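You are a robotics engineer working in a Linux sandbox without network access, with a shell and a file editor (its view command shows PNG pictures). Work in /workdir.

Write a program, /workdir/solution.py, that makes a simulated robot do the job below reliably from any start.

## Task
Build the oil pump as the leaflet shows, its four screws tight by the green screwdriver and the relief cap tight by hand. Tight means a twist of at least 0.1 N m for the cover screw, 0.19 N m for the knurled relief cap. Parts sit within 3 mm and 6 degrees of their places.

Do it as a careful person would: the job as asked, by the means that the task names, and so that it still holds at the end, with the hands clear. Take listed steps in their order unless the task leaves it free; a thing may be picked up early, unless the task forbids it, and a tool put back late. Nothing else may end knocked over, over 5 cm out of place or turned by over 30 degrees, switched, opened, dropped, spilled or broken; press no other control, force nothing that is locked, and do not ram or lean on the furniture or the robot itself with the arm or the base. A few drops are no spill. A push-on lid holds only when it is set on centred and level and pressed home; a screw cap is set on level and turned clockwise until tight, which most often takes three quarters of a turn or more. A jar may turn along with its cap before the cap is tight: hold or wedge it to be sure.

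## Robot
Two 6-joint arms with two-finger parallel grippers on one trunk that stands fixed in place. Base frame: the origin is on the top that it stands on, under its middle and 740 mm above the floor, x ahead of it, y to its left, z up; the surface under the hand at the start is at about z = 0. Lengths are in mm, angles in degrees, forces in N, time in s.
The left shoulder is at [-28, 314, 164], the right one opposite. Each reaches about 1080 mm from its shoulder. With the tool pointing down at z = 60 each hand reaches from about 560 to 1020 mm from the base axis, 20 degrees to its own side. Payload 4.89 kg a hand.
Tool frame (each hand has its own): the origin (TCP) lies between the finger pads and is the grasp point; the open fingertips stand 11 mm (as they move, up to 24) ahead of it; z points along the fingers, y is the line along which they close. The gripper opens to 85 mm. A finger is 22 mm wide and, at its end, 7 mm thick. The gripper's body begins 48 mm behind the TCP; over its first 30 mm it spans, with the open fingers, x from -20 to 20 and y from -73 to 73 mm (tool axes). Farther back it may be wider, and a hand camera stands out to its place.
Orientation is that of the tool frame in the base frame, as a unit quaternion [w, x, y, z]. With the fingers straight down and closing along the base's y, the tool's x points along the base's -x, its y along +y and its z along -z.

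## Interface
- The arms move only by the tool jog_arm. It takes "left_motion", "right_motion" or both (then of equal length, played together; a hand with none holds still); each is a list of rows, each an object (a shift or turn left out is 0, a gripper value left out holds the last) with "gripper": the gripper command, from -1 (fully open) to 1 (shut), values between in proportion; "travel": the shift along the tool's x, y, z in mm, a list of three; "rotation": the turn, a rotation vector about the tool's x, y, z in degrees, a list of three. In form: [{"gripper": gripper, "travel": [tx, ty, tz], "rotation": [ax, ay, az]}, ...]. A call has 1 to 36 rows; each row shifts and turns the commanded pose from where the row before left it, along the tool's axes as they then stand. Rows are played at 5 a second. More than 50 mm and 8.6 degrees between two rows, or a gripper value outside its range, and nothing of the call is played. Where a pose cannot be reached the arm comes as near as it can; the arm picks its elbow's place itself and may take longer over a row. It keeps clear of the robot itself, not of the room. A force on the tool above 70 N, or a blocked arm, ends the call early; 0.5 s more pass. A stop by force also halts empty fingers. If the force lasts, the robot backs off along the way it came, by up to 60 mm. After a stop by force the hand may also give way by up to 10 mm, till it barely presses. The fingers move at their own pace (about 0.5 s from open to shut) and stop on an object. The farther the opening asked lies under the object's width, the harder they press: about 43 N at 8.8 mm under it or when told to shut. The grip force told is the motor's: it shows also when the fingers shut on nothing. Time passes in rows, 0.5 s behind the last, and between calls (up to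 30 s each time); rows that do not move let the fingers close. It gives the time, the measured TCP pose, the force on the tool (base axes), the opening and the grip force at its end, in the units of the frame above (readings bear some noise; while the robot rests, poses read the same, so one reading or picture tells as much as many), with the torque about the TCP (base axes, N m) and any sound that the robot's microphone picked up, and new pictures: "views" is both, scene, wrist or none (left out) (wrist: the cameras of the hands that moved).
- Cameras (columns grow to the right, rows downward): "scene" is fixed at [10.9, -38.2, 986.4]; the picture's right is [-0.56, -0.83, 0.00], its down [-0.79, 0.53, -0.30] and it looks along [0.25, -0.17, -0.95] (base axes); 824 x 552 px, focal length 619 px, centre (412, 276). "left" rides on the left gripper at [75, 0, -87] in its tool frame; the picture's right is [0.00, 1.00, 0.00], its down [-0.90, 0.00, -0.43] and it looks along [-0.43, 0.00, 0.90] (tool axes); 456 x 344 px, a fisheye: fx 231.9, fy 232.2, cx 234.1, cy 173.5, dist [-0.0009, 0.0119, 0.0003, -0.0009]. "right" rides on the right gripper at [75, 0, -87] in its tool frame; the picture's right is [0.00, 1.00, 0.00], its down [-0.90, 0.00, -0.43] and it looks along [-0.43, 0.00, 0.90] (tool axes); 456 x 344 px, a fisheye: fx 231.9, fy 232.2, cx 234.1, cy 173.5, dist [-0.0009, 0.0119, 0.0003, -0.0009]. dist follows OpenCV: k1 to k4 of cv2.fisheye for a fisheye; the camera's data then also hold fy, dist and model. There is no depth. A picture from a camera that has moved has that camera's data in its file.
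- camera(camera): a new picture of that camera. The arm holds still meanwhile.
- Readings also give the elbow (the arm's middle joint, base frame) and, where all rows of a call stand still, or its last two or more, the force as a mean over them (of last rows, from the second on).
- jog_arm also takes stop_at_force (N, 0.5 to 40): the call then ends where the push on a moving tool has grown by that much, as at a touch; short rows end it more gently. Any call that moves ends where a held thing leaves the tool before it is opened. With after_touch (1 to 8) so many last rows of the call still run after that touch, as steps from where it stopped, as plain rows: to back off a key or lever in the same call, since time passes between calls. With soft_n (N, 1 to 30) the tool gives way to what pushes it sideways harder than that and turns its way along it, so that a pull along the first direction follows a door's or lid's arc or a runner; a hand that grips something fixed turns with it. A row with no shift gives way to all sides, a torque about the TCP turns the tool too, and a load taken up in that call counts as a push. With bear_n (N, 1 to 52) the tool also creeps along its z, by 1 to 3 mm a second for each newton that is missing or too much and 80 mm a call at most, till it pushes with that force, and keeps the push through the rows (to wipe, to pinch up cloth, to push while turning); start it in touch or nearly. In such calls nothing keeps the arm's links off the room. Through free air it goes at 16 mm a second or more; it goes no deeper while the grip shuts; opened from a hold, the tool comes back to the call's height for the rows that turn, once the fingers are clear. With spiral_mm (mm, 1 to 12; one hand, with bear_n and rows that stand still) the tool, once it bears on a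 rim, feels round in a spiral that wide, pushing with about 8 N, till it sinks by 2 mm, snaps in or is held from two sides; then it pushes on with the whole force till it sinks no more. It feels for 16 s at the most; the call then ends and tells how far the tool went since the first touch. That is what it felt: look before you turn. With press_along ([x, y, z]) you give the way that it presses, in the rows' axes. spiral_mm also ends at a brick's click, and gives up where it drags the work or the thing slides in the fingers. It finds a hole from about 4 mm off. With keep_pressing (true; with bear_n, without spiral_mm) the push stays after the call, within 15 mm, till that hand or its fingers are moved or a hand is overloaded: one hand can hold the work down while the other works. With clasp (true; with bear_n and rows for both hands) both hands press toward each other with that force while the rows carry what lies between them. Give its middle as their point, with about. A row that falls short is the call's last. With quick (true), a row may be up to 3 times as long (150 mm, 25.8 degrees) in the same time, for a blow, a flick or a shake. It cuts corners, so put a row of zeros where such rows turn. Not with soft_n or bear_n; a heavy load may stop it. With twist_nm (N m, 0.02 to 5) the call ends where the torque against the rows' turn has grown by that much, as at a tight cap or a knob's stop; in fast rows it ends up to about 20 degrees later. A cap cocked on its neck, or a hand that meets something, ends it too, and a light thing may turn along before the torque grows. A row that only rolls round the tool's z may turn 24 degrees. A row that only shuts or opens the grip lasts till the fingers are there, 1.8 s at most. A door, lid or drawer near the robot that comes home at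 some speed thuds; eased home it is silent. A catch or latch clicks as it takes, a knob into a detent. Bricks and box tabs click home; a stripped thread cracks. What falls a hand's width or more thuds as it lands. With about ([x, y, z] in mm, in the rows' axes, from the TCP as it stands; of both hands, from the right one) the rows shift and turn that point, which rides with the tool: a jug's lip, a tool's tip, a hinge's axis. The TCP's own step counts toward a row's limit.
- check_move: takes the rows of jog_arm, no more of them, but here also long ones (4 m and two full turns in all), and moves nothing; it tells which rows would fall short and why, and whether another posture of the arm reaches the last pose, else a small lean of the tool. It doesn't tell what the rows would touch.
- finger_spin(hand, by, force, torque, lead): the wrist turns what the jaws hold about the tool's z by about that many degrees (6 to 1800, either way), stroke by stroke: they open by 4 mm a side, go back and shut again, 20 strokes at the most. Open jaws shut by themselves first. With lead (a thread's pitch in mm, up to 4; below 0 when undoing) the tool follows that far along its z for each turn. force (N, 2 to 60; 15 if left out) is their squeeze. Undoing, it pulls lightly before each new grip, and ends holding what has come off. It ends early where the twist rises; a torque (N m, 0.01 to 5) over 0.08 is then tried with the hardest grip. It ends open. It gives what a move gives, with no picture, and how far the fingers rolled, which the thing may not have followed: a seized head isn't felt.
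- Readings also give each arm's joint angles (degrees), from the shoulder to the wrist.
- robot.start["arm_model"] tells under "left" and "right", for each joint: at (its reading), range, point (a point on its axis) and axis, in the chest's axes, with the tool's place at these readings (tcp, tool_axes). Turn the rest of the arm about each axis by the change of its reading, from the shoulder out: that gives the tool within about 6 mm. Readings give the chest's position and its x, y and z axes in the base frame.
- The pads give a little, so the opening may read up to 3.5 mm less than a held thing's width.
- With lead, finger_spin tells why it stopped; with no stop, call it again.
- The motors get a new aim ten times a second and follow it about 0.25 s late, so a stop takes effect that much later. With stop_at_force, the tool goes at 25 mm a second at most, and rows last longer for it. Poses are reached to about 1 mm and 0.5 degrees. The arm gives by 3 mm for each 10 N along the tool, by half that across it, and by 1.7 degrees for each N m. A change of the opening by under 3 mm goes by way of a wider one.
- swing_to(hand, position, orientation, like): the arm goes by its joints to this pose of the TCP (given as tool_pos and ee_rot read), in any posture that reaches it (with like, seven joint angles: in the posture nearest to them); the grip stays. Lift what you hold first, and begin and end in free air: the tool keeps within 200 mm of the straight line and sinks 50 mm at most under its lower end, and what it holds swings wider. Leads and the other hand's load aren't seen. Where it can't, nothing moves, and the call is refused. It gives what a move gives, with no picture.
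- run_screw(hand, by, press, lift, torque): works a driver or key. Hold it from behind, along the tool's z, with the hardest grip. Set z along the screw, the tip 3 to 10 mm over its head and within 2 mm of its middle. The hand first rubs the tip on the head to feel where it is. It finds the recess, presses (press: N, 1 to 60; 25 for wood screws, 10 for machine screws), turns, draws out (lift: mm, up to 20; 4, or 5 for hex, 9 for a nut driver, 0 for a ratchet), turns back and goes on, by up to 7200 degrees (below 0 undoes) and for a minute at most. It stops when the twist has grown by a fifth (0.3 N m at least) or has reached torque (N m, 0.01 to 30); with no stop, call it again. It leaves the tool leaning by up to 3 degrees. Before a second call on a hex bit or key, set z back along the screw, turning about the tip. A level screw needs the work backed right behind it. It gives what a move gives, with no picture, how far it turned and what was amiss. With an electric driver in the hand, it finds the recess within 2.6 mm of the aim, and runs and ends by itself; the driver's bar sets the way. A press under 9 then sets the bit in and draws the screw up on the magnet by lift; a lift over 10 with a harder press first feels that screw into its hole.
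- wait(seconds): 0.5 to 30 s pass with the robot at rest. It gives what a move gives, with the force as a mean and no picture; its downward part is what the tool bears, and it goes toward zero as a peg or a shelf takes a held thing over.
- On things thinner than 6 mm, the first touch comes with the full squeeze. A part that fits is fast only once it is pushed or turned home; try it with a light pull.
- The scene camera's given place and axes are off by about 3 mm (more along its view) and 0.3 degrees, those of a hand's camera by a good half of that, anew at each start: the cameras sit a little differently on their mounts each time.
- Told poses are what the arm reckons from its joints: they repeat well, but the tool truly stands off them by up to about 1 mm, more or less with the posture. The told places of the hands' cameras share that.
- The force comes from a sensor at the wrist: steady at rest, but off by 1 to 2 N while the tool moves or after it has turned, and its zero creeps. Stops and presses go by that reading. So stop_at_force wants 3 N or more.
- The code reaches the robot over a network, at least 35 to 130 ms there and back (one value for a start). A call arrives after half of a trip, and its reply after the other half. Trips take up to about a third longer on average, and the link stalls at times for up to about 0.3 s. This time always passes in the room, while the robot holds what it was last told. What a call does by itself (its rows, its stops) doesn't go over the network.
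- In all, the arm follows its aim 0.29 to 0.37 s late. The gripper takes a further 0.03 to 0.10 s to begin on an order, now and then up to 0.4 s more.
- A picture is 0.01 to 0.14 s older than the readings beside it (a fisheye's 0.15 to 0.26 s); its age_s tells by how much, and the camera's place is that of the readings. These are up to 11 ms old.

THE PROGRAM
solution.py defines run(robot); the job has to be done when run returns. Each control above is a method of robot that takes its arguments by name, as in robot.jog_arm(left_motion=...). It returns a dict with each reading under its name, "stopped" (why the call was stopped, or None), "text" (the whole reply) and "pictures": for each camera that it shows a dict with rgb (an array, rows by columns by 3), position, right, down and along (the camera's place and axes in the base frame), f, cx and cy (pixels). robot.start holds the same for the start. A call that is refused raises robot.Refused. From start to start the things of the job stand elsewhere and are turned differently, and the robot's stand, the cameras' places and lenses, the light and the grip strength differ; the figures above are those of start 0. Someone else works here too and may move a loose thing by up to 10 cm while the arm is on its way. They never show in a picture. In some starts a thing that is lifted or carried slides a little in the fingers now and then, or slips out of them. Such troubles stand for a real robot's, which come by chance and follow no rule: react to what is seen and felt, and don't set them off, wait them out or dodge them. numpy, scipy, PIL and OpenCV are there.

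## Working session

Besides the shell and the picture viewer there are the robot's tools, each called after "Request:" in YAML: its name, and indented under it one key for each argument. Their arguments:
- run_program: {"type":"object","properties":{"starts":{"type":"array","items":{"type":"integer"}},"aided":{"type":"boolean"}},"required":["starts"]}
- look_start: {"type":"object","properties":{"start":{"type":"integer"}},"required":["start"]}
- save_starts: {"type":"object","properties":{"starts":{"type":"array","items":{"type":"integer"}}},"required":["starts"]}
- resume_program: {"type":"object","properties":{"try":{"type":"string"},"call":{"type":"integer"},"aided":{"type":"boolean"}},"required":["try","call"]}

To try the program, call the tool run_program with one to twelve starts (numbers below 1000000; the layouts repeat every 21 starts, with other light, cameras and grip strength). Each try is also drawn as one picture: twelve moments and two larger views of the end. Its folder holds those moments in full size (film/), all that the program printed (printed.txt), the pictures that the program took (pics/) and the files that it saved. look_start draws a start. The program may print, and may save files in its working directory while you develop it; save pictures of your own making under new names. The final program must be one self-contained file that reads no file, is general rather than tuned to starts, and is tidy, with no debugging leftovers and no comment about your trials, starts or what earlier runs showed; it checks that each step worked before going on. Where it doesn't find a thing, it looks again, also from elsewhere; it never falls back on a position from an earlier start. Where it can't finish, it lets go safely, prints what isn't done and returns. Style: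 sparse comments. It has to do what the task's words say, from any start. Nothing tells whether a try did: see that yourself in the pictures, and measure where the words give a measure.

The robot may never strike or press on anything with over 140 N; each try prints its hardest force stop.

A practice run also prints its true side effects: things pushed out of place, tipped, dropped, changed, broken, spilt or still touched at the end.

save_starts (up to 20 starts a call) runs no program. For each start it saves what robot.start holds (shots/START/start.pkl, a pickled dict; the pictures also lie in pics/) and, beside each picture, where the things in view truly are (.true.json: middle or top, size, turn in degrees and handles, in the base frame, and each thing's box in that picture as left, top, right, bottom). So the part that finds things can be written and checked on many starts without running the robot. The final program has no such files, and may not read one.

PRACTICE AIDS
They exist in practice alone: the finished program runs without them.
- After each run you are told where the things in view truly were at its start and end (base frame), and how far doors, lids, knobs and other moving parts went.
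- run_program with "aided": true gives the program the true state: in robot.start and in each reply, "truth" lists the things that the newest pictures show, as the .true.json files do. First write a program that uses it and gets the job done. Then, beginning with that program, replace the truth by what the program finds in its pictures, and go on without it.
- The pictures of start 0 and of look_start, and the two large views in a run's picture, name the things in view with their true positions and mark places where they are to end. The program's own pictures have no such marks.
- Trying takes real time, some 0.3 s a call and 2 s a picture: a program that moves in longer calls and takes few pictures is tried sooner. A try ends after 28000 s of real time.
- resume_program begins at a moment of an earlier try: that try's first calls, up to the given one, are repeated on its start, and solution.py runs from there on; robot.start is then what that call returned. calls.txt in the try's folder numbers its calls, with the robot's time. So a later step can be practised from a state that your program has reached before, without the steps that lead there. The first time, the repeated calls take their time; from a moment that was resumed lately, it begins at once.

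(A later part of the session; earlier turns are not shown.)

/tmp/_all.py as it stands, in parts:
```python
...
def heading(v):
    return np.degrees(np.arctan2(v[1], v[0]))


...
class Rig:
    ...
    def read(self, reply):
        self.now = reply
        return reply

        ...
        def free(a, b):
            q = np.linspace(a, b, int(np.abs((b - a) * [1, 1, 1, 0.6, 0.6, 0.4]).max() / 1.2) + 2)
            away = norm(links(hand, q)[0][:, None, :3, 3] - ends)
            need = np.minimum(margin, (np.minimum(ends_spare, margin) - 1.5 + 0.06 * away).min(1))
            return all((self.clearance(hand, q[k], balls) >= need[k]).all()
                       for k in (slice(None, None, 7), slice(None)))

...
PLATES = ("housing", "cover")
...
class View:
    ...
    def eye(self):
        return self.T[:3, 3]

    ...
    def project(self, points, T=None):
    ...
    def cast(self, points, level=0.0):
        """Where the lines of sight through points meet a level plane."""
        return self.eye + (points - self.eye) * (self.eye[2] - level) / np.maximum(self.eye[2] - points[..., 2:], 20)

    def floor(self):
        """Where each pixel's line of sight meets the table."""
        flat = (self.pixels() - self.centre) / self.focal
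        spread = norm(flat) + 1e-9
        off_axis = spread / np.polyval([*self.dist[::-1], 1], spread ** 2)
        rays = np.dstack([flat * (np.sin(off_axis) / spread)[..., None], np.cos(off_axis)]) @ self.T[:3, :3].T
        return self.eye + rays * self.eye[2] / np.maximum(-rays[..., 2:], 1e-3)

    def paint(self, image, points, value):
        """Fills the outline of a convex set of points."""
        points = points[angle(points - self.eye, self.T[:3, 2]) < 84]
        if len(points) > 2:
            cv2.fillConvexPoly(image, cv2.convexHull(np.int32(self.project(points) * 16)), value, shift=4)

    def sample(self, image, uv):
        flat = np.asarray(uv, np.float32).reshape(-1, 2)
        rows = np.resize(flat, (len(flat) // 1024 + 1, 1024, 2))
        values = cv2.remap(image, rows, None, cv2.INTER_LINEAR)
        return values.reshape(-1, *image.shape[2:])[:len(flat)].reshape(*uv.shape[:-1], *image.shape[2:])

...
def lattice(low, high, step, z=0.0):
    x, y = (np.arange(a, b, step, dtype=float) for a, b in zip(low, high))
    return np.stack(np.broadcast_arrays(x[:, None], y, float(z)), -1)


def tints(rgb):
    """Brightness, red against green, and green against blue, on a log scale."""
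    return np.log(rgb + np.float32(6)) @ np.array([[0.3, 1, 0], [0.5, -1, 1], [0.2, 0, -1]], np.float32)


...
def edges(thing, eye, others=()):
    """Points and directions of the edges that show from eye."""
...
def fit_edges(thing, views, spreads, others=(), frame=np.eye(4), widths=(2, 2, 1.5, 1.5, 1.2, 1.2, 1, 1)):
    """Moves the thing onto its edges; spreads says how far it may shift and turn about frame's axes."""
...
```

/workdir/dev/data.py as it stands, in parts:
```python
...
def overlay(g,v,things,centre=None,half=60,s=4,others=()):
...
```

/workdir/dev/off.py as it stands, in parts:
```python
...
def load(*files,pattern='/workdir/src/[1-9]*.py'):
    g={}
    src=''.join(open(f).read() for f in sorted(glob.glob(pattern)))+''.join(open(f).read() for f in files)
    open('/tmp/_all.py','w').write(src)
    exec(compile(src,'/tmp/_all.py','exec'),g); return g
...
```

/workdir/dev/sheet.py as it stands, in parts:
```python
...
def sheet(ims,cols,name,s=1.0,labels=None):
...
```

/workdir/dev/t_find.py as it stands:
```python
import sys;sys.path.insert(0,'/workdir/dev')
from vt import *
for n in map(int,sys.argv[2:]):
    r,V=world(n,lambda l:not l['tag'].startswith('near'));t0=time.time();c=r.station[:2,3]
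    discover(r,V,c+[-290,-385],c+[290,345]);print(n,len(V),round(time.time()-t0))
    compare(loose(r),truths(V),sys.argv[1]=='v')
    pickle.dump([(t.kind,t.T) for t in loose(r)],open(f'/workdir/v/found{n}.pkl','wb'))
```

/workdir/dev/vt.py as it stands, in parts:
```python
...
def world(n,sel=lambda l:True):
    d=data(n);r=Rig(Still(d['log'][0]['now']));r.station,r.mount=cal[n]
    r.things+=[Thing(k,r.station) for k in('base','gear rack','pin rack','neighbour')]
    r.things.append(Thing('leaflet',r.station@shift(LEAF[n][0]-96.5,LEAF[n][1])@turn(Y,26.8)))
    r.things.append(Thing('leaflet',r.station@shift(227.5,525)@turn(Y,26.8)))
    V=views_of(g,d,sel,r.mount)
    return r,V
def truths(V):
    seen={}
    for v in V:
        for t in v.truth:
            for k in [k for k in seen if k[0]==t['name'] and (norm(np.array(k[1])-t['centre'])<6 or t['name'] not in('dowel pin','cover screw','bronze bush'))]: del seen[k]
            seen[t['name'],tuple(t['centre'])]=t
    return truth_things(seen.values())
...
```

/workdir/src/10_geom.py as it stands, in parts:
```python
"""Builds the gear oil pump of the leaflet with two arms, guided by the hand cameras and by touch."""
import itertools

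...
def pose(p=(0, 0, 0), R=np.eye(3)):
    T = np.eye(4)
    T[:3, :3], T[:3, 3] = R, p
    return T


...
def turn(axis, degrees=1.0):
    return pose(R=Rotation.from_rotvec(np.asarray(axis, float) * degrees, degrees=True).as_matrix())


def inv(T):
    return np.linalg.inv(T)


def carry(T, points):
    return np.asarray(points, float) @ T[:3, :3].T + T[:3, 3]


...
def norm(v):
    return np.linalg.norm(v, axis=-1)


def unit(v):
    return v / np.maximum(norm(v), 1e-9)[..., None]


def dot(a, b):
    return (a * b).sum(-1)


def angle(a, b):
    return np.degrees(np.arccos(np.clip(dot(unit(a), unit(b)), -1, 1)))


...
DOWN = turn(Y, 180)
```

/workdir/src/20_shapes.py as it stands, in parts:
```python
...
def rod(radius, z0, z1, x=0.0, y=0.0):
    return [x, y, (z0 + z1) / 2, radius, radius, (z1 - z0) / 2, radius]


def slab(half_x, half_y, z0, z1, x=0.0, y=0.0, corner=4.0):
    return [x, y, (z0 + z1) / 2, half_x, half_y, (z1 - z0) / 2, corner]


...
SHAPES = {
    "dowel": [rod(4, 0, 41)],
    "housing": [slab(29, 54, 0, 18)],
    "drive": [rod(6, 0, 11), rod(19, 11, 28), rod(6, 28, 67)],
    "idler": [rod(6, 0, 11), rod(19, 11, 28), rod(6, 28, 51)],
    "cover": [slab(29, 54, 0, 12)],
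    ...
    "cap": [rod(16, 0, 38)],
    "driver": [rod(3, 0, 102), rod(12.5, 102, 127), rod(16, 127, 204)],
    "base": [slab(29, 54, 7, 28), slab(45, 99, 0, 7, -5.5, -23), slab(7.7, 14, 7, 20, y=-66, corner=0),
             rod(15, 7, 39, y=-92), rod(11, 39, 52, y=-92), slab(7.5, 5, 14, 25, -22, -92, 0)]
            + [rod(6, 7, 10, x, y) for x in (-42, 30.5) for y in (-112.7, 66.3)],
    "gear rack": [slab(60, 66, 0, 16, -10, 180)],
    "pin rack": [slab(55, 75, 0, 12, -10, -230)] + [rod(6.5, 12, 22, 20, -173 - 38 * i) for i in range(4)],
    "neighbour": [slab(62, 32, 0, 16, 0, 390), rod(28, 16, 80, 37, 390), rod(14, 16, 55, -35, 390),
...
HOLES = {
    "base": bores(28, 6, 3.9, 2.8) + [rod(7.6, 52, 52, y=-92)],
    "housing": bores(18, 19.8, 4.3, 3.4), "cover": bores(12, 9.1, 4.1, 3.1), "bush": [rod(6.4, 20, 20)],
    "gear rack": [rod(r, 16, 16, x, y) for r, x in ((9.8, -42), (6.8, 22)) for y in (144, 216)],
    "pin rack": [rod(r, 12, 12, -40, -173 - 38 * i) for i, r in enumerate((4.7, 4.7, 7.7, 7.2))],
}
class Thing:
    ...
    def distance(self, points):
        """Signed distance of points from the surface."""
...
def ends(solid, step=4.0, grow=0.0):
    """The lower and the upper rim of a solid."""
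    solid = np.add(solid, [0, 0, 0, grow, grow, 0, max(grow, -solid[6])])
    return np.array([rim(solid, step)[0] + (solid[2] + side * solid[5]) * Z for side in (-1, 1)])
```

View /workdir/v/a.png

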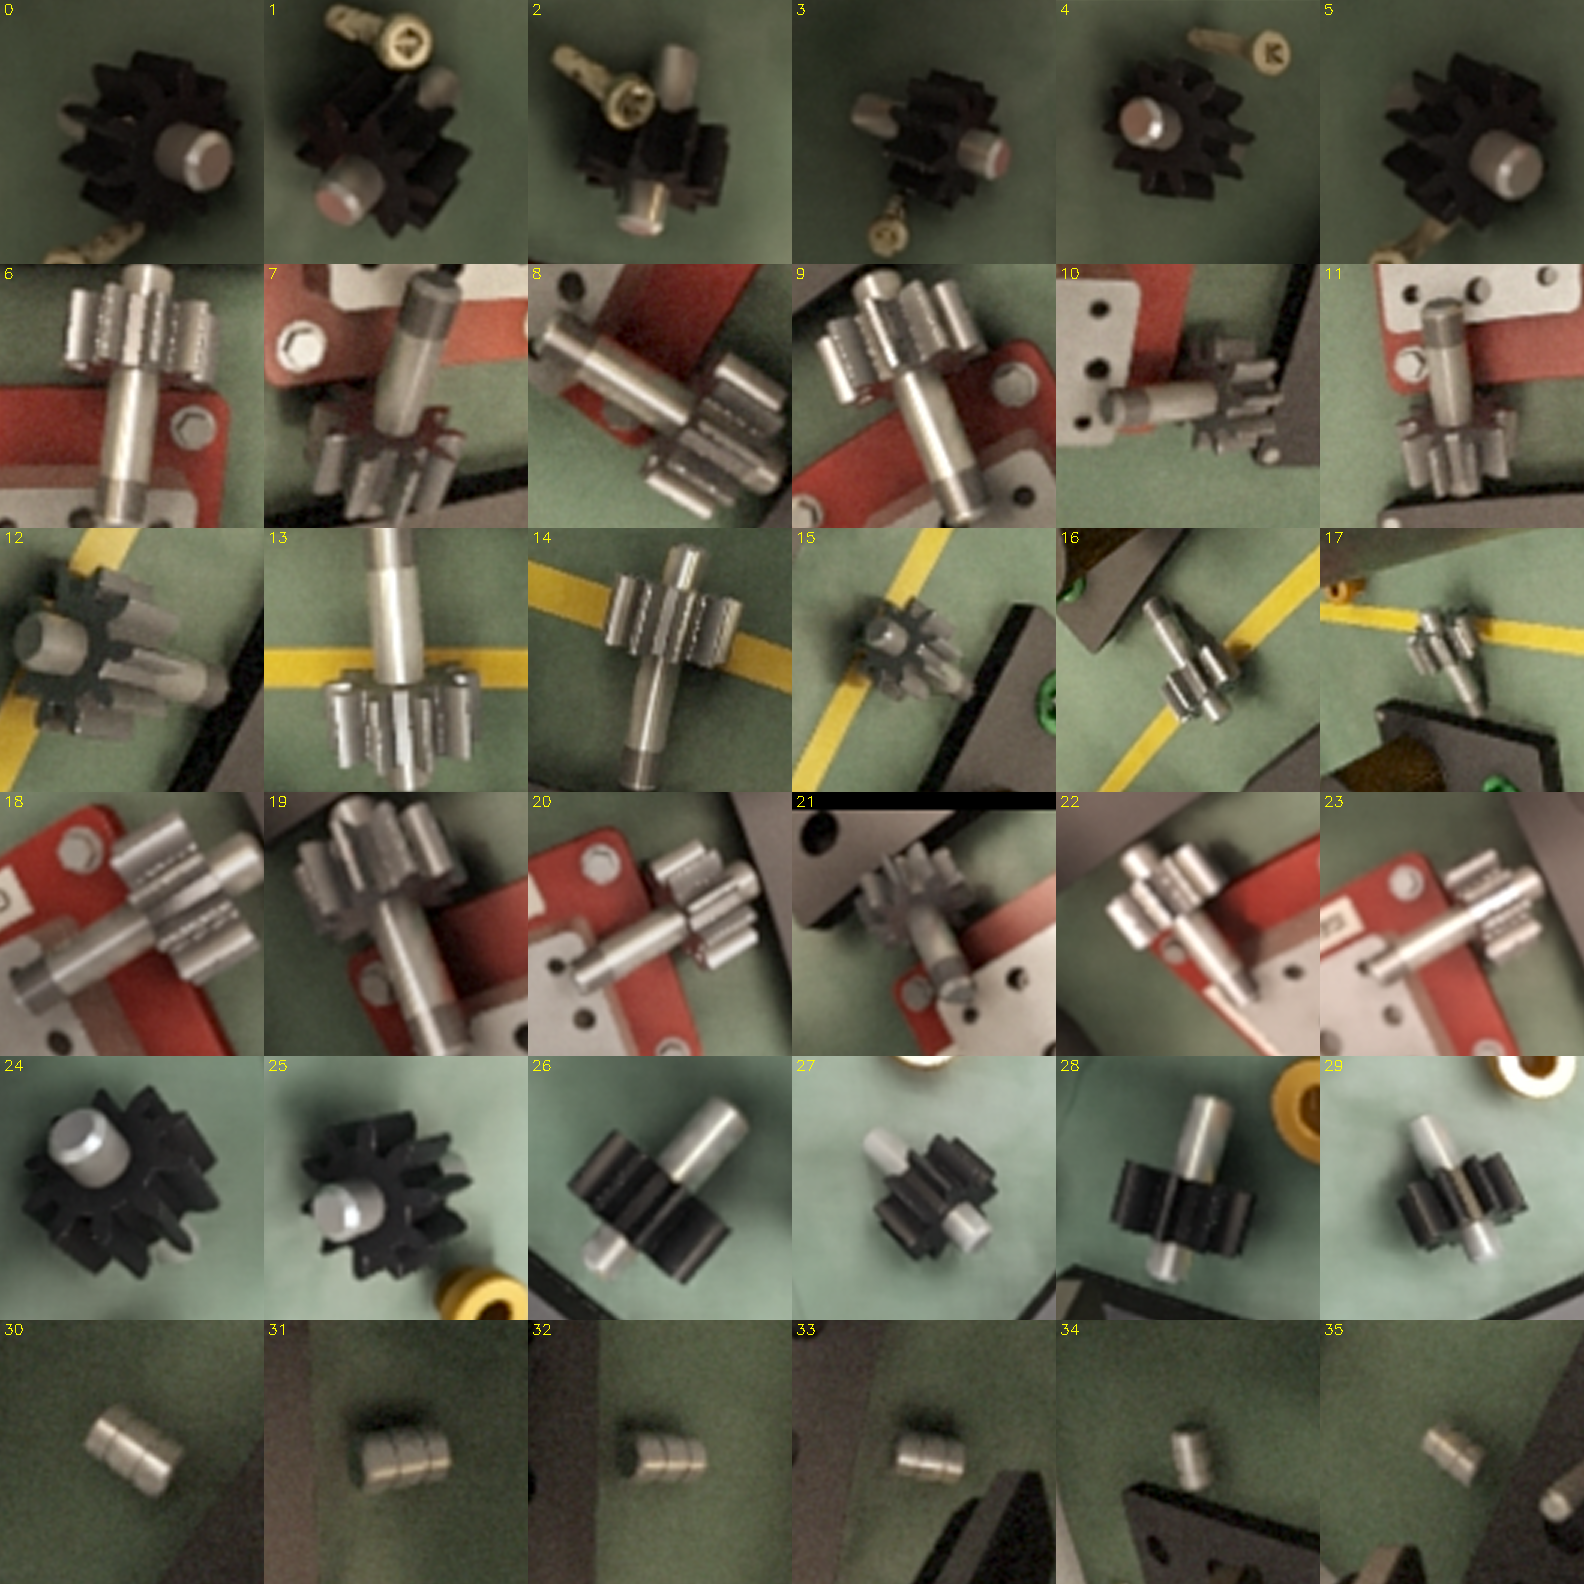

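```bash
cd /workdir; cat > src/53_find.py <<'E'


# ---------------------------------------------------------------- finding parts by their outlines

# Mean and spread of the tints of each surface, taken against those of the mat.
PAINTS = {
    "bright": ((0.55, 0.14, -0.16), (0.45, 0.06, 0.06)), "mirror": ((-0.4, 0.12, -0.06), (0.5, 0.07, 0.08)),
    "black": ((-1.5, 0.12, -0.12), (0.5, 0.1, 0.11)), "sheen": ((-0.7, 0.22, -0.12), (0.4, 0.06, 0.07)),
    "brass": ((0.2, 0.21, 0.08), (0.45, 0.07, 0.1)), "gold": ((-0.2, 0.53, 0.87), (0.6, 0.15, 0.28)),
    "gleam": ((0.6, 0.24, 0.3), (0.4, 0.13, 0.28)), "blue": ((-0.3, -0.38, -0.65), (0.7, 0.16, 0.2)),
    "green": ((0.1, -0.28, 0.38), (0.35, 0.11, 0.12)),
}
STEEL, DARK, BRONZE = ("bright", "mirror"), ("black", "sheen"), ("gold", "gleam")
LOOKS = {
    "dowel": [STEEL], "housing": [("blue",)], "drive": [STEEL] * 3, "idler": [STEEL, DARK, STEEL],
    "cover": [("bright",)], "bush": [BRONZE] * 2, "screw": [("brass",)] * 2, "piston": [STEEL],
    "spring": [("gold",)], "cap": [BRONZE], "driver": [STEEL, ("green",), DARK, ("green",)],
}
COUNTS = dict.fromkeys(LOOKS, 1) | {"dowel": 2, "bush": 2, "screw": 4}
MAT, LINE, PLATE, RACK, BLOCK = range(1, 6)
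FACES = {("base", 0): BLOCK, ("base", 1): PLATE, ("gear rack", 0): RACK, ("pin rack", 0): RACK}
MARKS = {"base": [slab(7.5, 43, 7, 7, -41, corner=0)],
         "gear rack": [rod(4, 16, 17, 44, 120), rod(4, 16, 17, -64, 240)],
         "pin rack": [rod(4, 12, 13, 39, -299), rod(4, 12, 13, -59, -161)]}
SOCKETS = [("dowel", (-40, -173 - 38 * i, 4)) for i in range(2)] + [("screw", (20, -173 - 38 * i, 4)) for i in range(4)]


def density(tint, mean, spread):
    spread = np.float32(spread)
    return np.exp(-0.5 * np.square((tint - np.float32(mean)) / spread) @ np.ones(3, np.float32)) / spread.prod(-1)


def fixed(rig):
    return [t for t in rig.things if t.built or t.kind not in LOOKS]


def loose(rig):
    held = [load[0] for load in rig.load.values() if load]
    return [t for t in rig.things if t.kind in LOOKS and not t.built and t not in held]


def ground_labels(rig, view):
    """Which fixed surface each pixel would show with no part in the way; 0 where that is not known."""
    x, y, _ = np.moveaxis(carry(inv(rig.station), view.floor()), -1, 0)
    labels = np.select([(np.abs(x + 10) > 290) | (np.abs(y + 15) > 362), np.abs(y - 300) > 8.5, np.abs(y - 300) < 3.5],
                       [0, MAT, LINE]).astype(np.uint8)
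    solids = [(solid[2] + solid[5], FACES.get((thing.kind, i), 0), thing.T, solid) for thing in fixed(rig)
              for i, solid in enumerate([*thing.solids, *HOLES.get(thing.kind, ()), *MARKS.get(thing.kind, ())])]
    for _, label, T, solid in sorted(solids, key=lambda s: s[0] + s[2][2, 3] - 0.1 * bool(s[1])):
        rims = ends(solid, 1 + max(solid[3:5]) / 6, 2.5)
        view.paint(labels, carry(T, np.linspace(*rims, int(solid[5] / 25) + 2).reshape(-1, 3)), 0)
        if label:
            view.paint(labels, carry(T, ends(solid, 6, -2.0)[1]), label)
    return labels * view.free


def local_mean(tint, where, spread):
    """The tint of a surface as it varies across the picture, leaving out whatever lies on it."""
    small, where = tint[1::3, 1::3], where[1::3, 1::3]
    mean = np.broadcast_to(np.median(small[where], 0), small.shape)
    for blur, slack in ((13, 1.7), (4.5, 1.3)):
        weight = np.float32(where & (norm((small - mean) / spread) < slack))[..., None]
        sums = cv2.GaussianBlur(np.dstack([(small - mean) * weight, weight]), (0, 0), blur)
        mean = mean + sums[..., :3] / (sums[..., 3:] + 0.01)
    return cv2.resize(mean, tint.shape[1::-1])


def read_backdrop(rig, view):
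    """Per pixel: the tints against the mat, how well the fixed surface explains them, and if that is known."""
    labels, tint = ground_labels(rig, view), tints(view.rgb)
    if np.count_nonzero(labels == MAT) < 400:
        return np.zeros((*view.shape, 5), np.float32)
    mat = local_mean(tint, labels == MAT, (0.7, 0.07, 0.12))
    noise = np.sqrt(1 + np.square(30 * np.exp(-tint[..., :1])) * np.float32([0, 1, 1]))
    change, known = tint - mat, labels == MAT
    for label, spread in ((LINE, (1, 3, 6)), (PLATE, (1.5, 4, 1.3)), (RACK, (1, 1, 1)), (BLOCK, (1, 1, 1))):
        where = labels == label
        if where[1::3, 1::3].sum() > 15:
            own = local_mean(tint, where, np.multiply(spread, (0.35, 0.07, 0.12)))
            change[where], noise[where] = (tint - own)[where], noise[where] * spread
            known |= where
    fit = density(change, 0, noise * (0.1, 0.027, 0.03))
    fit += 0.4 * density(change, (-0.45, 0.01, 0), noise * (0.4, 0.04, 0.05))
    return np.dstack([tint - mat, np.log(fit + 1e-3) * view.free, known]).astype(np.float32)


def shadow(image, view, outlines, origin, cell, values=itertools.repeat(1)):
    """Draws solids as the view casts them on the level of origin; image rows go along x."""
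    for points, value in zip(outlines, values):
        spots = (view.cast(points, origin[2]) - origin)[:, 1::-1] / cell
        cv2.fillConvexPoly(image, cv2.convexHull(np.int32(spots * 16)), value, shift=4)


@functools.cache
def rims_of(kind, grow=0.0):
    return [ends(solid, max(solid[3:5]) / 2.5, grow).reshape(-1, 3) for solid in SHAPES[kind]]


def evidence(rig, view, plane, others, looks=(None,)):
    """Over a lattice: where the view tells anything, then per look how much it speaks for a new part (-1 to 1)."""
    if view.backdrop is None:
        view.backdrop = read_backdrop(rig, view)
    values = view.sample(view.backdrop, view.project(plane))
    tint, ground = values[..., :3], np.exp(values[..., 3])
    taken = np.zeros(ground.shape, np.uint8)
    for other in others:
        outlines = [carry(other.T, r) for r in rims_of(other.kind, 1.0)]
        shadow(taken, view, outlines, plane[0, 0], plane[1, 0, 0] - plane[0, 0, 0])
    known = np.float32((ground > 60) | ((values[..., 4] > 0.99) & (taken == 0)))
    if looks[0] is None:
        odds = [25 / ground]
    else:
        fits = {name: density(tint, *paint) for name, paint in PAINTS.items()}
        rival = ground / 3 + 0.06 * sum(fits.values()) + 1
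        odds = [(np.max([fits[name] for name in look], 0) + 1) / rival for look in looks]
    return np.array([known] + [np.clip(np.log(o) / 2.3, -1, 1) * known for o in odds], np.float32)


def sharpness(view, points):
    """Pixels per square millimetre of a level plane at points."""
    to = view.eye - points
    return (view.focal[0] / norm(to)) ** 2 * np.clip(unit(to)[..., 2], 0, 1)


def best_views(views, point, count=6):
    """The sharpest views of point, from different sides as far as possible."""
    ring = point + 12 * np.vstack([np.eye(3), -np.eye(3)])
    worth = np.array([sharpness(v, point) * v.sample(v.free.view(np.uint8), v.project(ring)).mean() ** 2 for v in views])
    sides, chosen = np.array([v.eye - point for v in views]), []
    while len(chosen) < count and worth.max() > 0.12:
        chosen.append(views[worth.argmax()])
        worth = worth * np.minimum(angle(sides, sides[worth.argmax()]) / 25, 1)
    return chosen


def match(rig, views, kind, centre, reach, turns, levels, others):
    """The part's best pose near centre; turns are its attitudes and levels the heights of its lowest point."""
    part = Thing(kind, pose())
    middle, cell = part.middle, max(part.radius / (26 if reach < 10 else 16), 0.9)
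    looks = list(dict.fromkeys(LOOKS[kind]))
    holes = [ends(hole, 6)[1] for hole in HOLES.get(kind, ()) if hole[3] > 8]
    rims = [r - middle for r in rims_of(kind, -0.5 * cell) + holes]
    marks = np.array([looks.index(look) + 1 for look in LOOKS[kind]] + [0] * len(holes))
    rests = -((np.vstack(rims_of(kind)) - middle) @ turns[:, 2, :3].T).min(0)
    steps = np.arange(-int(reach / cell), int(reach / cell) + 1) * cell
    spots = np.stack(np.meshgrid(centre[0] + steps, centre[1] + steps, levels, indexing="ij"), -1).reshape(-1, 3)
    half = reach + 1.35 * part.radius + 14
    plane = lattice(centre[:2] - half, centre[:2] + half, cell, centre[2])
    maps = []
    for view in views:
        layers = evidence(rig, view, plane, others, looks)
        layers[1:] -= 0.08 * (1 - layers[0])
        maps.append(layers * np.float32(np.minimum(sharpness(view, plane), 1.5) * cell ** 2))

    def total(k, places, area=False):
        result, anchor = 0, places.mean(0)
        outlines = [anchor + carry(turns[k], r) for r in rims]
        for view, layers in zip(views, maps):
            seen = view.cast(anchor, centre[2])
            size = int(np.abs(view.cast(np.vstack(outlines), centre[2]) - seen).max() / cell) + 1
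            order = np.argsort([r[0, 2] * dot(turns[k][:3, 2], view.eye - anchor) for r in rims])
            stencil = np.zeros((2 * size + 1,) * 2, np.uint8)
            shadow(stencil, view, [outlines[i] for i in order], seen - size * cell * (X + Y), cell, marks[order].tolist())
            sums = sum(cv2.filter2D(layers[0 if area else i], -1, np.float32(stencil == i), borderType=cv2.BORDER_CONSTANT)
                       for i in range(1, len(layers)))
            result = result + view.sample(sums, (view.cast(places, centre[2]) - plane[0, 0])[:, 1::-1] / cell)
        return result

    scores = np.array([total(k, spots + rest * Z) for k, rest in enumerate(rests)])
    k, i = np.unravel_index(scores.argmax(), scores.shape)
    place = spots[i] + rests[k] * Z
    part.T = pose(place) @ turns[k] @ pose(-middle)
    part.score = float(scores[k, i])
    part.quality = part.score / (total(k, place[None], True)[0] + 30)
    return part


def attitudes(kind):
    """Groups of attitudes in which a part may rest; the first is the usual one."""
    if kind in PLATES:
        return [np.array([turn(Z, yaw) for yaw in range(0, 180, 10)])]
    if kind == "driver":
        return [np.array([turn(Z, yaw) @ turn(Y, 86.5) for yaw in range(0, 360, 8)])]
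    tilts = {"drive": (42, 70, 90, 108), "idler": (42, 70, 90, 120), "bush": (72, 90), "screw": (86,)}
    yaws = range(0, 360 if kind in tilts else 180, 20)
    groups = [[pose()]] + [[turn(Z, yaw) @ turn(Y, tilt) for yaw in yaws] for tilt in tilts.get(kind, (90,))]
    return [np.array(group) for group in groups + [[DOWN]] * (kind in ("bush", "screw"))]


def lowest(thing):
    return carry(thing.T, np.vstack(rims_of(thing.kind)))[:, 2].min()


def upright(part):
    return angle(part.axis, Z) < 3


def support_levels(rig, point, reach):
    """Heights on which a part near point may rest."""
    solids = [(t.T, s) for t in rig.things if t.built or t.kind in MARKS for s in t.solids if min(s[3:5]) > 8]
    return sorted({0} | {round(T[2, 3] + s[2] + s[5]) for T, s in solids
                         if (np.abs(carry(inv(T), point) - s[:3])[:2] < s[3:5] + reach).all()})


def polish(rig, views, part, others):
    """Betters a rough match by a finer search and then by the part's edges."""
    level, R = lowest(part), pose(R=part.T[:3, :3])
    turns, levels, spreads = [R], [level], [3, 3, 0.01, 0.01, 0.01, 0.01]
    if part.kind in (*PLATES, "driver"):
        turns, spreads[5] = [turn(Z, yaw) @ R for yaw in range(-6, 7, 2)], 3
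    elif not upright(part):
        turns = [turn(Z, yaw) @ R @ turn(Y, lean) for yaw in (-10, -5, 0, 5, 10) for lean in (-12, -6, 0, 6, 12)]
        levels, spreads = np.unique(np.clip(level + np.arange(-4, 5, 2.0), 0, None)), [2, 2, 1, 3, 3, 3]
    part = match(rig, views, part.kind, part.middle, 6, np.array(turns), levels, others)
    fit_edges(part, views, spreads, others + fixed(rig))
    return part


def identify(rig, views, seed, area, others):
    """The part that best explains a blob of that area at seed, or None."""
    def worth(part):
        return part.score * max(part.quality, 0) ** 0.3 * (1 if upright(part) else 0.93)

    patch = lattice(seed[:2] - 6, seed[:2] + 6.1, 1.5, seed[2])
    found = []
    for kind, looks in LOOKS.items():
        hints = [np.maximum(evidence(rig, v, patch, others, looks)[1:].max(0), 0).mean() for v in views]
        model = Thing(kind, pose())
        if np.mean(hints) > 0.08 and area > 0.22 * model.radius ** 2:
            levels = support_levels(rig, seed, model.radius / 2)
            for turns in attitudes(kind):
                part = match(rig, views, kind, seed, 0.8 * model.radius + 5, turns, levels, others)
                if part.distance(seed) < 12 and part.quality > 0.15:
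                    found.append(part)
    found = sorted(found, key=worth, reverse=True)[:4]
    return max((polish(rig, views, p, others) for p in found if worth(p) > 0.75 * worth(found[0])), key=worth, default=None)


def seeds(rig, views, low, high, others):
    """Points at which most views show something not yet explained, and the area of it; the largest first."""
    maps, planes = [], [lattice(low, high, 2.0, z) for z in (9, 20, 32, 43)]
    for plane in planes:
        sums = np.zeros((2, *plane.shape[:2]), np.float32)
        for view in views:
            sharp = np.minimum(sharpness(view, plane), 1)
            rows, columns = (np.flatnonzero((sharp > 0.25).any(axis)) for axis in (1, 0))
            if len(rows) > 1 and len(columns) > 1:
                window = np.s_[rows[0]:rows[-1] + 1, columns[0]:columns[-1] + 1]
                sums[:, window[0], window[1]] += evidence(rig, view, plane[window], others) * sharp[window]
        maps.append(cv2.GaussianBlur(sums[1] / (sums[0] + 0.25), (0, 0), 0.8))
    best = np.max(maps, 0)
    blobs = ndimage.label(best > 0.3)[0]
    areas = 4 * np.bincount(blobs.ravel())
    bulk = cv2.GaussianBlur(np.maximum(best, 0), (0, 0), 3) * (best > 0.4)
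    peaks = np.argwhere((bulk == ndimage.maximum_filter(bulk, 7)) & (bulk > 0))
    level = np.argmax([cv2.GaussianBlur(m, (0, 0), 2) for m in maps], 0)
    return [(planes[level[i, j]][i, j], areas[blobs[i, j]]) for i, j in sorted(peaks, key=lambda p: -bulk[tuple(p)])]


def discover(rig, views, low, high):
    """Adds the parts that the views show between two corners and that are not yet known."""
    for kind, place in SOCKETS:
        part = Thing(kind, rig.station @ pose(place))
        near = best_views(views, part.middle)
        inside = (low < part.middle[:2]).all() and (part.middle[:2] < high).all()
        if inside and len(near) > 1 and all(t.distance(part.middle) > 3 for t in loose(rig)):
            part = match(rig, near, kind, part.middle, 1, pose()[None], [part.T[2, 3]], loose(rig))
            if DEBUG: print("   socket", kind, round(part.quality, 2))
            if part.quality > 0.05:
                rig.things.append(polish(rig, near, part, loose(rig)))
    for _ in range(2):
        count = len(rig.things)
        for seed, area in seeds(rig, views, low, high, loose(rig)):
            near, others = best_views(views, seed), [t for t in loose(rig) if t.distance(seed) < 170]
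            patch = lattice(seed[:2] - 2, seed[:2] + 2.1, 1.0, seed[2])
            known, odds = sum((evidence(rig, v, patch, others).mean((1, 2)) for v in near), np.zeros(2))
            part = identify(rig, near, seed, area, others) if known > 1.3 and odds > 0.35 * known else None
            if part and part.quality > 0.3:
                rig.things.append(part)
        if len(rig.things) == count:
            break
DEBUG=True
E
python3 - <<'E'
p='/workdir/src/20_shapes.py';s=open(p).read()
s=s.replace('rod(16, 127, 204)]','rod(16, 127, 186), rod(14, 186, 204)]').replace('slab(45, 99, 0, 7, -5.5, -23)','slab(45.5, 99, 0, 7, -6, -23)')
open(p,'w').write(s)
p='/workdir/src/10_geom.py';s=open(p).read()
s=s.replace('import itertools','import functools\nimport itertools')
open(p,'w').write(s)
E
export OMP_NUM_THREADS=1; python3 dev/t_find.py q 4 14 0 > /tmp/o1 2>&1 & python3 dev/t_find.py q 16 18 19 12; wait; cat /tmp/o1
```

```text
   socket dowel 0.27
   socket dowel 0.3
   socket screw 0.57
   socket screw -1.05
   socket screw -1.09
   socket screw 0.67
16 38 36
   dowel    [ 0.5 -0.4 -0.6] ang 0.0 tilt 0/0  q 0.28 s 119
   dowel    [ 0.6 -0.3 -0.6] ang 0.0 tilt 0/0  q 0.31 s 198
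   drive    [ 0.4 -0.5 -0.3] ang 82.6 tilt 69/69  q 0.74 s 4738
   driver   [ 0.8  1.9 -0.9] ang 3.5 tilt 86/89  q 0.66 s 10191
   idler    [ 0.1  0.2 -0.5] ang 0.0 tilt 0/0  q 0.36 s 1733
   MISSED screw [ 326. -505.   20.] 0
   MISSED screw [ 135. -681.   20.] 0
   socket dowel 0.31
   socket dowel 0.17
   socket screw 0.52
   socket screw -1.04
   socket screw -1.06
   socket screw -1.05
18 37 45
   dowel    [-0.4 -0.5 -1. ] ang 0.0 tilt 0/0  q 0.33 s 142
   dowel    [-0.7 -0.6 -1. ] ang 0.0 tilt 0/0  q 0.18 s 68
   driver   [-0.5  2.2 -0.9] ang 3.6 tilt 86/89  q 0.62 s 11579
   idler    [-0.1 -0.3 -0.5] ang 0.0 tilt 0/0  q 0.40 s 1433
   piston   [-0.8  0.4 -0.6] ang 87.8 tilt 89/89  q 0.74 s 1226
   MISSED screw [ 325. -698.   20.] 0
   EXTRA dowel [ 506.5 -258.3    4. ] tilt 89 q 0.81 s 563
   socket dowel 0.35
   socket dowel 0.1
   socket screw -1.02
   socket screw -1.04
   socket screw -1.05
   socket screw -1.17
19 35 35
   dowel    [ 0.2 -0.3 -0.7] ang 0.0 tilt 0/0  q 0.36 s 196
   dowel    [ 0.2 -0.4 -0.7] ang 0.0 tilt 0/0  q 0.10 s 51
   drive    [-0.6  0.8 -0.5] ang 0.0 tilt 0/0  q 0.49 s 2630
   driver   [-1.6  1.7 -0.9] ang 3.5 tilt 86/89  q 0.66 s 8547
   idler    [-1.   0.3  0.6] ang 78.3 tilt 113/119  q 0.55 s 3414
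   MISSED screw [ 372. -287.   20.] 0
   MISSED screw [ 357. -353.   20.] 0
   socket dowel 0.37
   socket dowel 0.07
   socket screw -1.02
   socket screw -1.06
   socket screw -1.07
   socket screw -1.07
12 46 39
   dowel    [ 1.3 -0.2 -0.6] ang 0.0 tilt 0/0  q 0.39 s 229
   dowel    [ 1.3 -0.  -0.6] ang 0.0 tilt 0/0  q 0.10 s 60
   driver   [ 0.2  3.  -0.9] ang 3.5 tilt 86/89  q 0.67 s 11693
   idler    [0.6 0.1 0.6] ang 91.4 tilt 116/121  q 0.59 s 4792
   MISSED screw [ 418. -659.   20.] 0
   socket dowel 0.24
   socket dowel 0.4
   socket screw -1.02
   socket screw -1.04
   socket screw -1.05
   socket screw -1.07
4 39 38
   dowel    [ 0.9  1.1 -0.8] ang 0.0 tilt 0/0  q 0.24 s 121
   dowel    [ 0.8  0.9 -0.8] ang 0.0 tilt 0/0  q 0.41 s 218
   driver   [ 0.7  2.3 -0.9] ang 3.5 tilt 86/89  q 0.55 s 10283
   socket dowel 0.17
   socket dowel 0.05
   socket screw -1.0
   socket screw -1.04
   socket screw -1.07
   socket screw -1.06
14 34 39
   dowel    [ 0.5  0.2 -0.3] ang 0.0 tilt 0/0  q 0.18 s 87
   MISSED dowel [ 210. -798.   25.] 0
   drive    [-0.1  3.7  0.6] ang 98.4 tilt 101/108  q 0.75 s 2927
   driver   [ 0.3  2.7 -0.9] ang 3.5 tilt 86/89  q 0.67 s 11425
   idler    [ 0.7  0.6 -0.5] ang 0.0 tilt 0/0  q 0.47 s 3563
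   socket dowel 0.29
   socket dowel 0.15
   socket screw -1.0
   socket screw -1.05
   socket screw -1.04
   socket screw -1.13
0 35 48
   dowel    [ 0.7  0.8 -0.5] ang 0.0 tilt 0/0  q 0.31 s 162
   dowel    [ 0.7  0.9 -0.5] ang 0.0 tilt 0/0  q 0.16 s 81
   drive    [1.2 0.7 1.3] ang 71.7 tilt 65/70  q 0.60 s 4183
   driver   [-0.2  3.1 -0.9] ang 3.6 tilt 86/89  q 0.63 s 9186
   piston   [1.1 1.7 0.4] ang 87.5 tilt 84/89  q 0.84 s 1369
   MISSED screw [ 394. -302.   20.] 0
   MISSED screw [ 388. -344.   20.] 0
   EXTRA screw [558.1  45.7  20.6] tilt 167 q 0.69 s 227
   EXTRA screw [556.5  47.    6.1] tilt 92 q 0.54 s 168
```

```bash
cd /workdir; cat > /tmp/a.py <<'E'
import sys;sys.path.insert(0,'/workdir/dev')
from vt import *
ims=[]
for n,k in((0,'drive'),(14,'drive'),(16,'drive'),(19,'idler'),(12,'idler'),(0,'piston'),(0,'driver'),(19,'driver')):
    r,V=world(n);t=[t for t in truths(V) if t.kind==k][0]
    F=[Thing(*a) for a in pickle.load(open(f'/workdir/v/found{n}.pkl','rb'))];F=[f for f in F if norm(f.middle-t.middle)<30 and f.kind==k]
    print(n,k,t.raw,heading(F[0].axis))
    B=best_views(V,t.middle,6);B.sort(key=lambda v:abs(dot(unit(v.eye-t.middle),F[0].axis)))
    for v in B[:1 if k in('piston',) else 2 if k!='driver' else 1]: ims.append(overlay(g,v,F,t.middle,*((50,4) if k!='driver' else (100,2))))
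sheet(ims,4,'a')
E
python3 /tmp/a.py
```

```text
0 drive {'name': 'long-shafted drive gear', 'centre': [312.0, -109.0, 25.0], 'size': [38.0, 37.0, 67.0], 'yaw': -15.0, 'tilt': 70, 'foot_top_z': [-9.0, 60.0]} -93.48499309252891
14 drive {'name': 'long-shafted drive gear', 'centre': [237.0, -274.0, 16.0], 'size': [38.0, 37.0, 67.0], 'yaw': -162.0, 'tilt': 108, 'foot_top_z': [-19.0, 51.0]} 95.3188481980142
16 drive {'name': 'long-shafted drive gear', 'centre': [231.0, -408.0, 25.0], 'size': [38.0, 37.0, 67.0], 'yaw': -174.0, 'tilt': 69, 'foot_top_z': [-4.0, 54.0]} -84.04967835266483
19 idler {'name': 'black idler gear', 'centre': [176.0, 2.0, 17.0], 'size': [38.0, 37.0, 51.0], 'yaw': -95.0, 'tilt': 120, 'foot_top_z': [-11.0, 46.0]} 174.98704894837797
12 idler {'name': 'black idler gear', 'centre': [199.0, -474.0, 17.0], 'size': [38.0, 37.0, 51.0], 'yaw': -76.0, 'tilt': 121, 'foot_top_z': [-18.0, 53.0]} 174.71784909197757
0 piston {'name': 'relief piston', 'centre': [213.0, -443.0, 7.0], 'size': [14.0, 14.0, 22.0], 'yaw': 92.0, 'tilt': 90, 'foot_top_z': [-3.0, 17.0]} 4.560059857617564
0 driver {'name': 'green cross screwdriver', 'centre': [447.0, -415.0, 15.0], 'size': [204.0, 34.0, 31.0], 'yaw': -86.0, 'tilt': 0, 'foot_top_z': [0.0, 31.0], 'handles': [[443.0, -359.0, 15.0]]} 93.33570401800975
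19 driver {'name': 'green cross screwdriver', 'centre': [467.0, -405.0, 15.0], 'size': [204.0, 34.0, 31.0], 'yaw': -84.0, 'tilt': 0, 'foot_top_z': [0.0, 31.0], 'handles': [[460.0, -349.0, 15.0]]} 96.08969440661022
```

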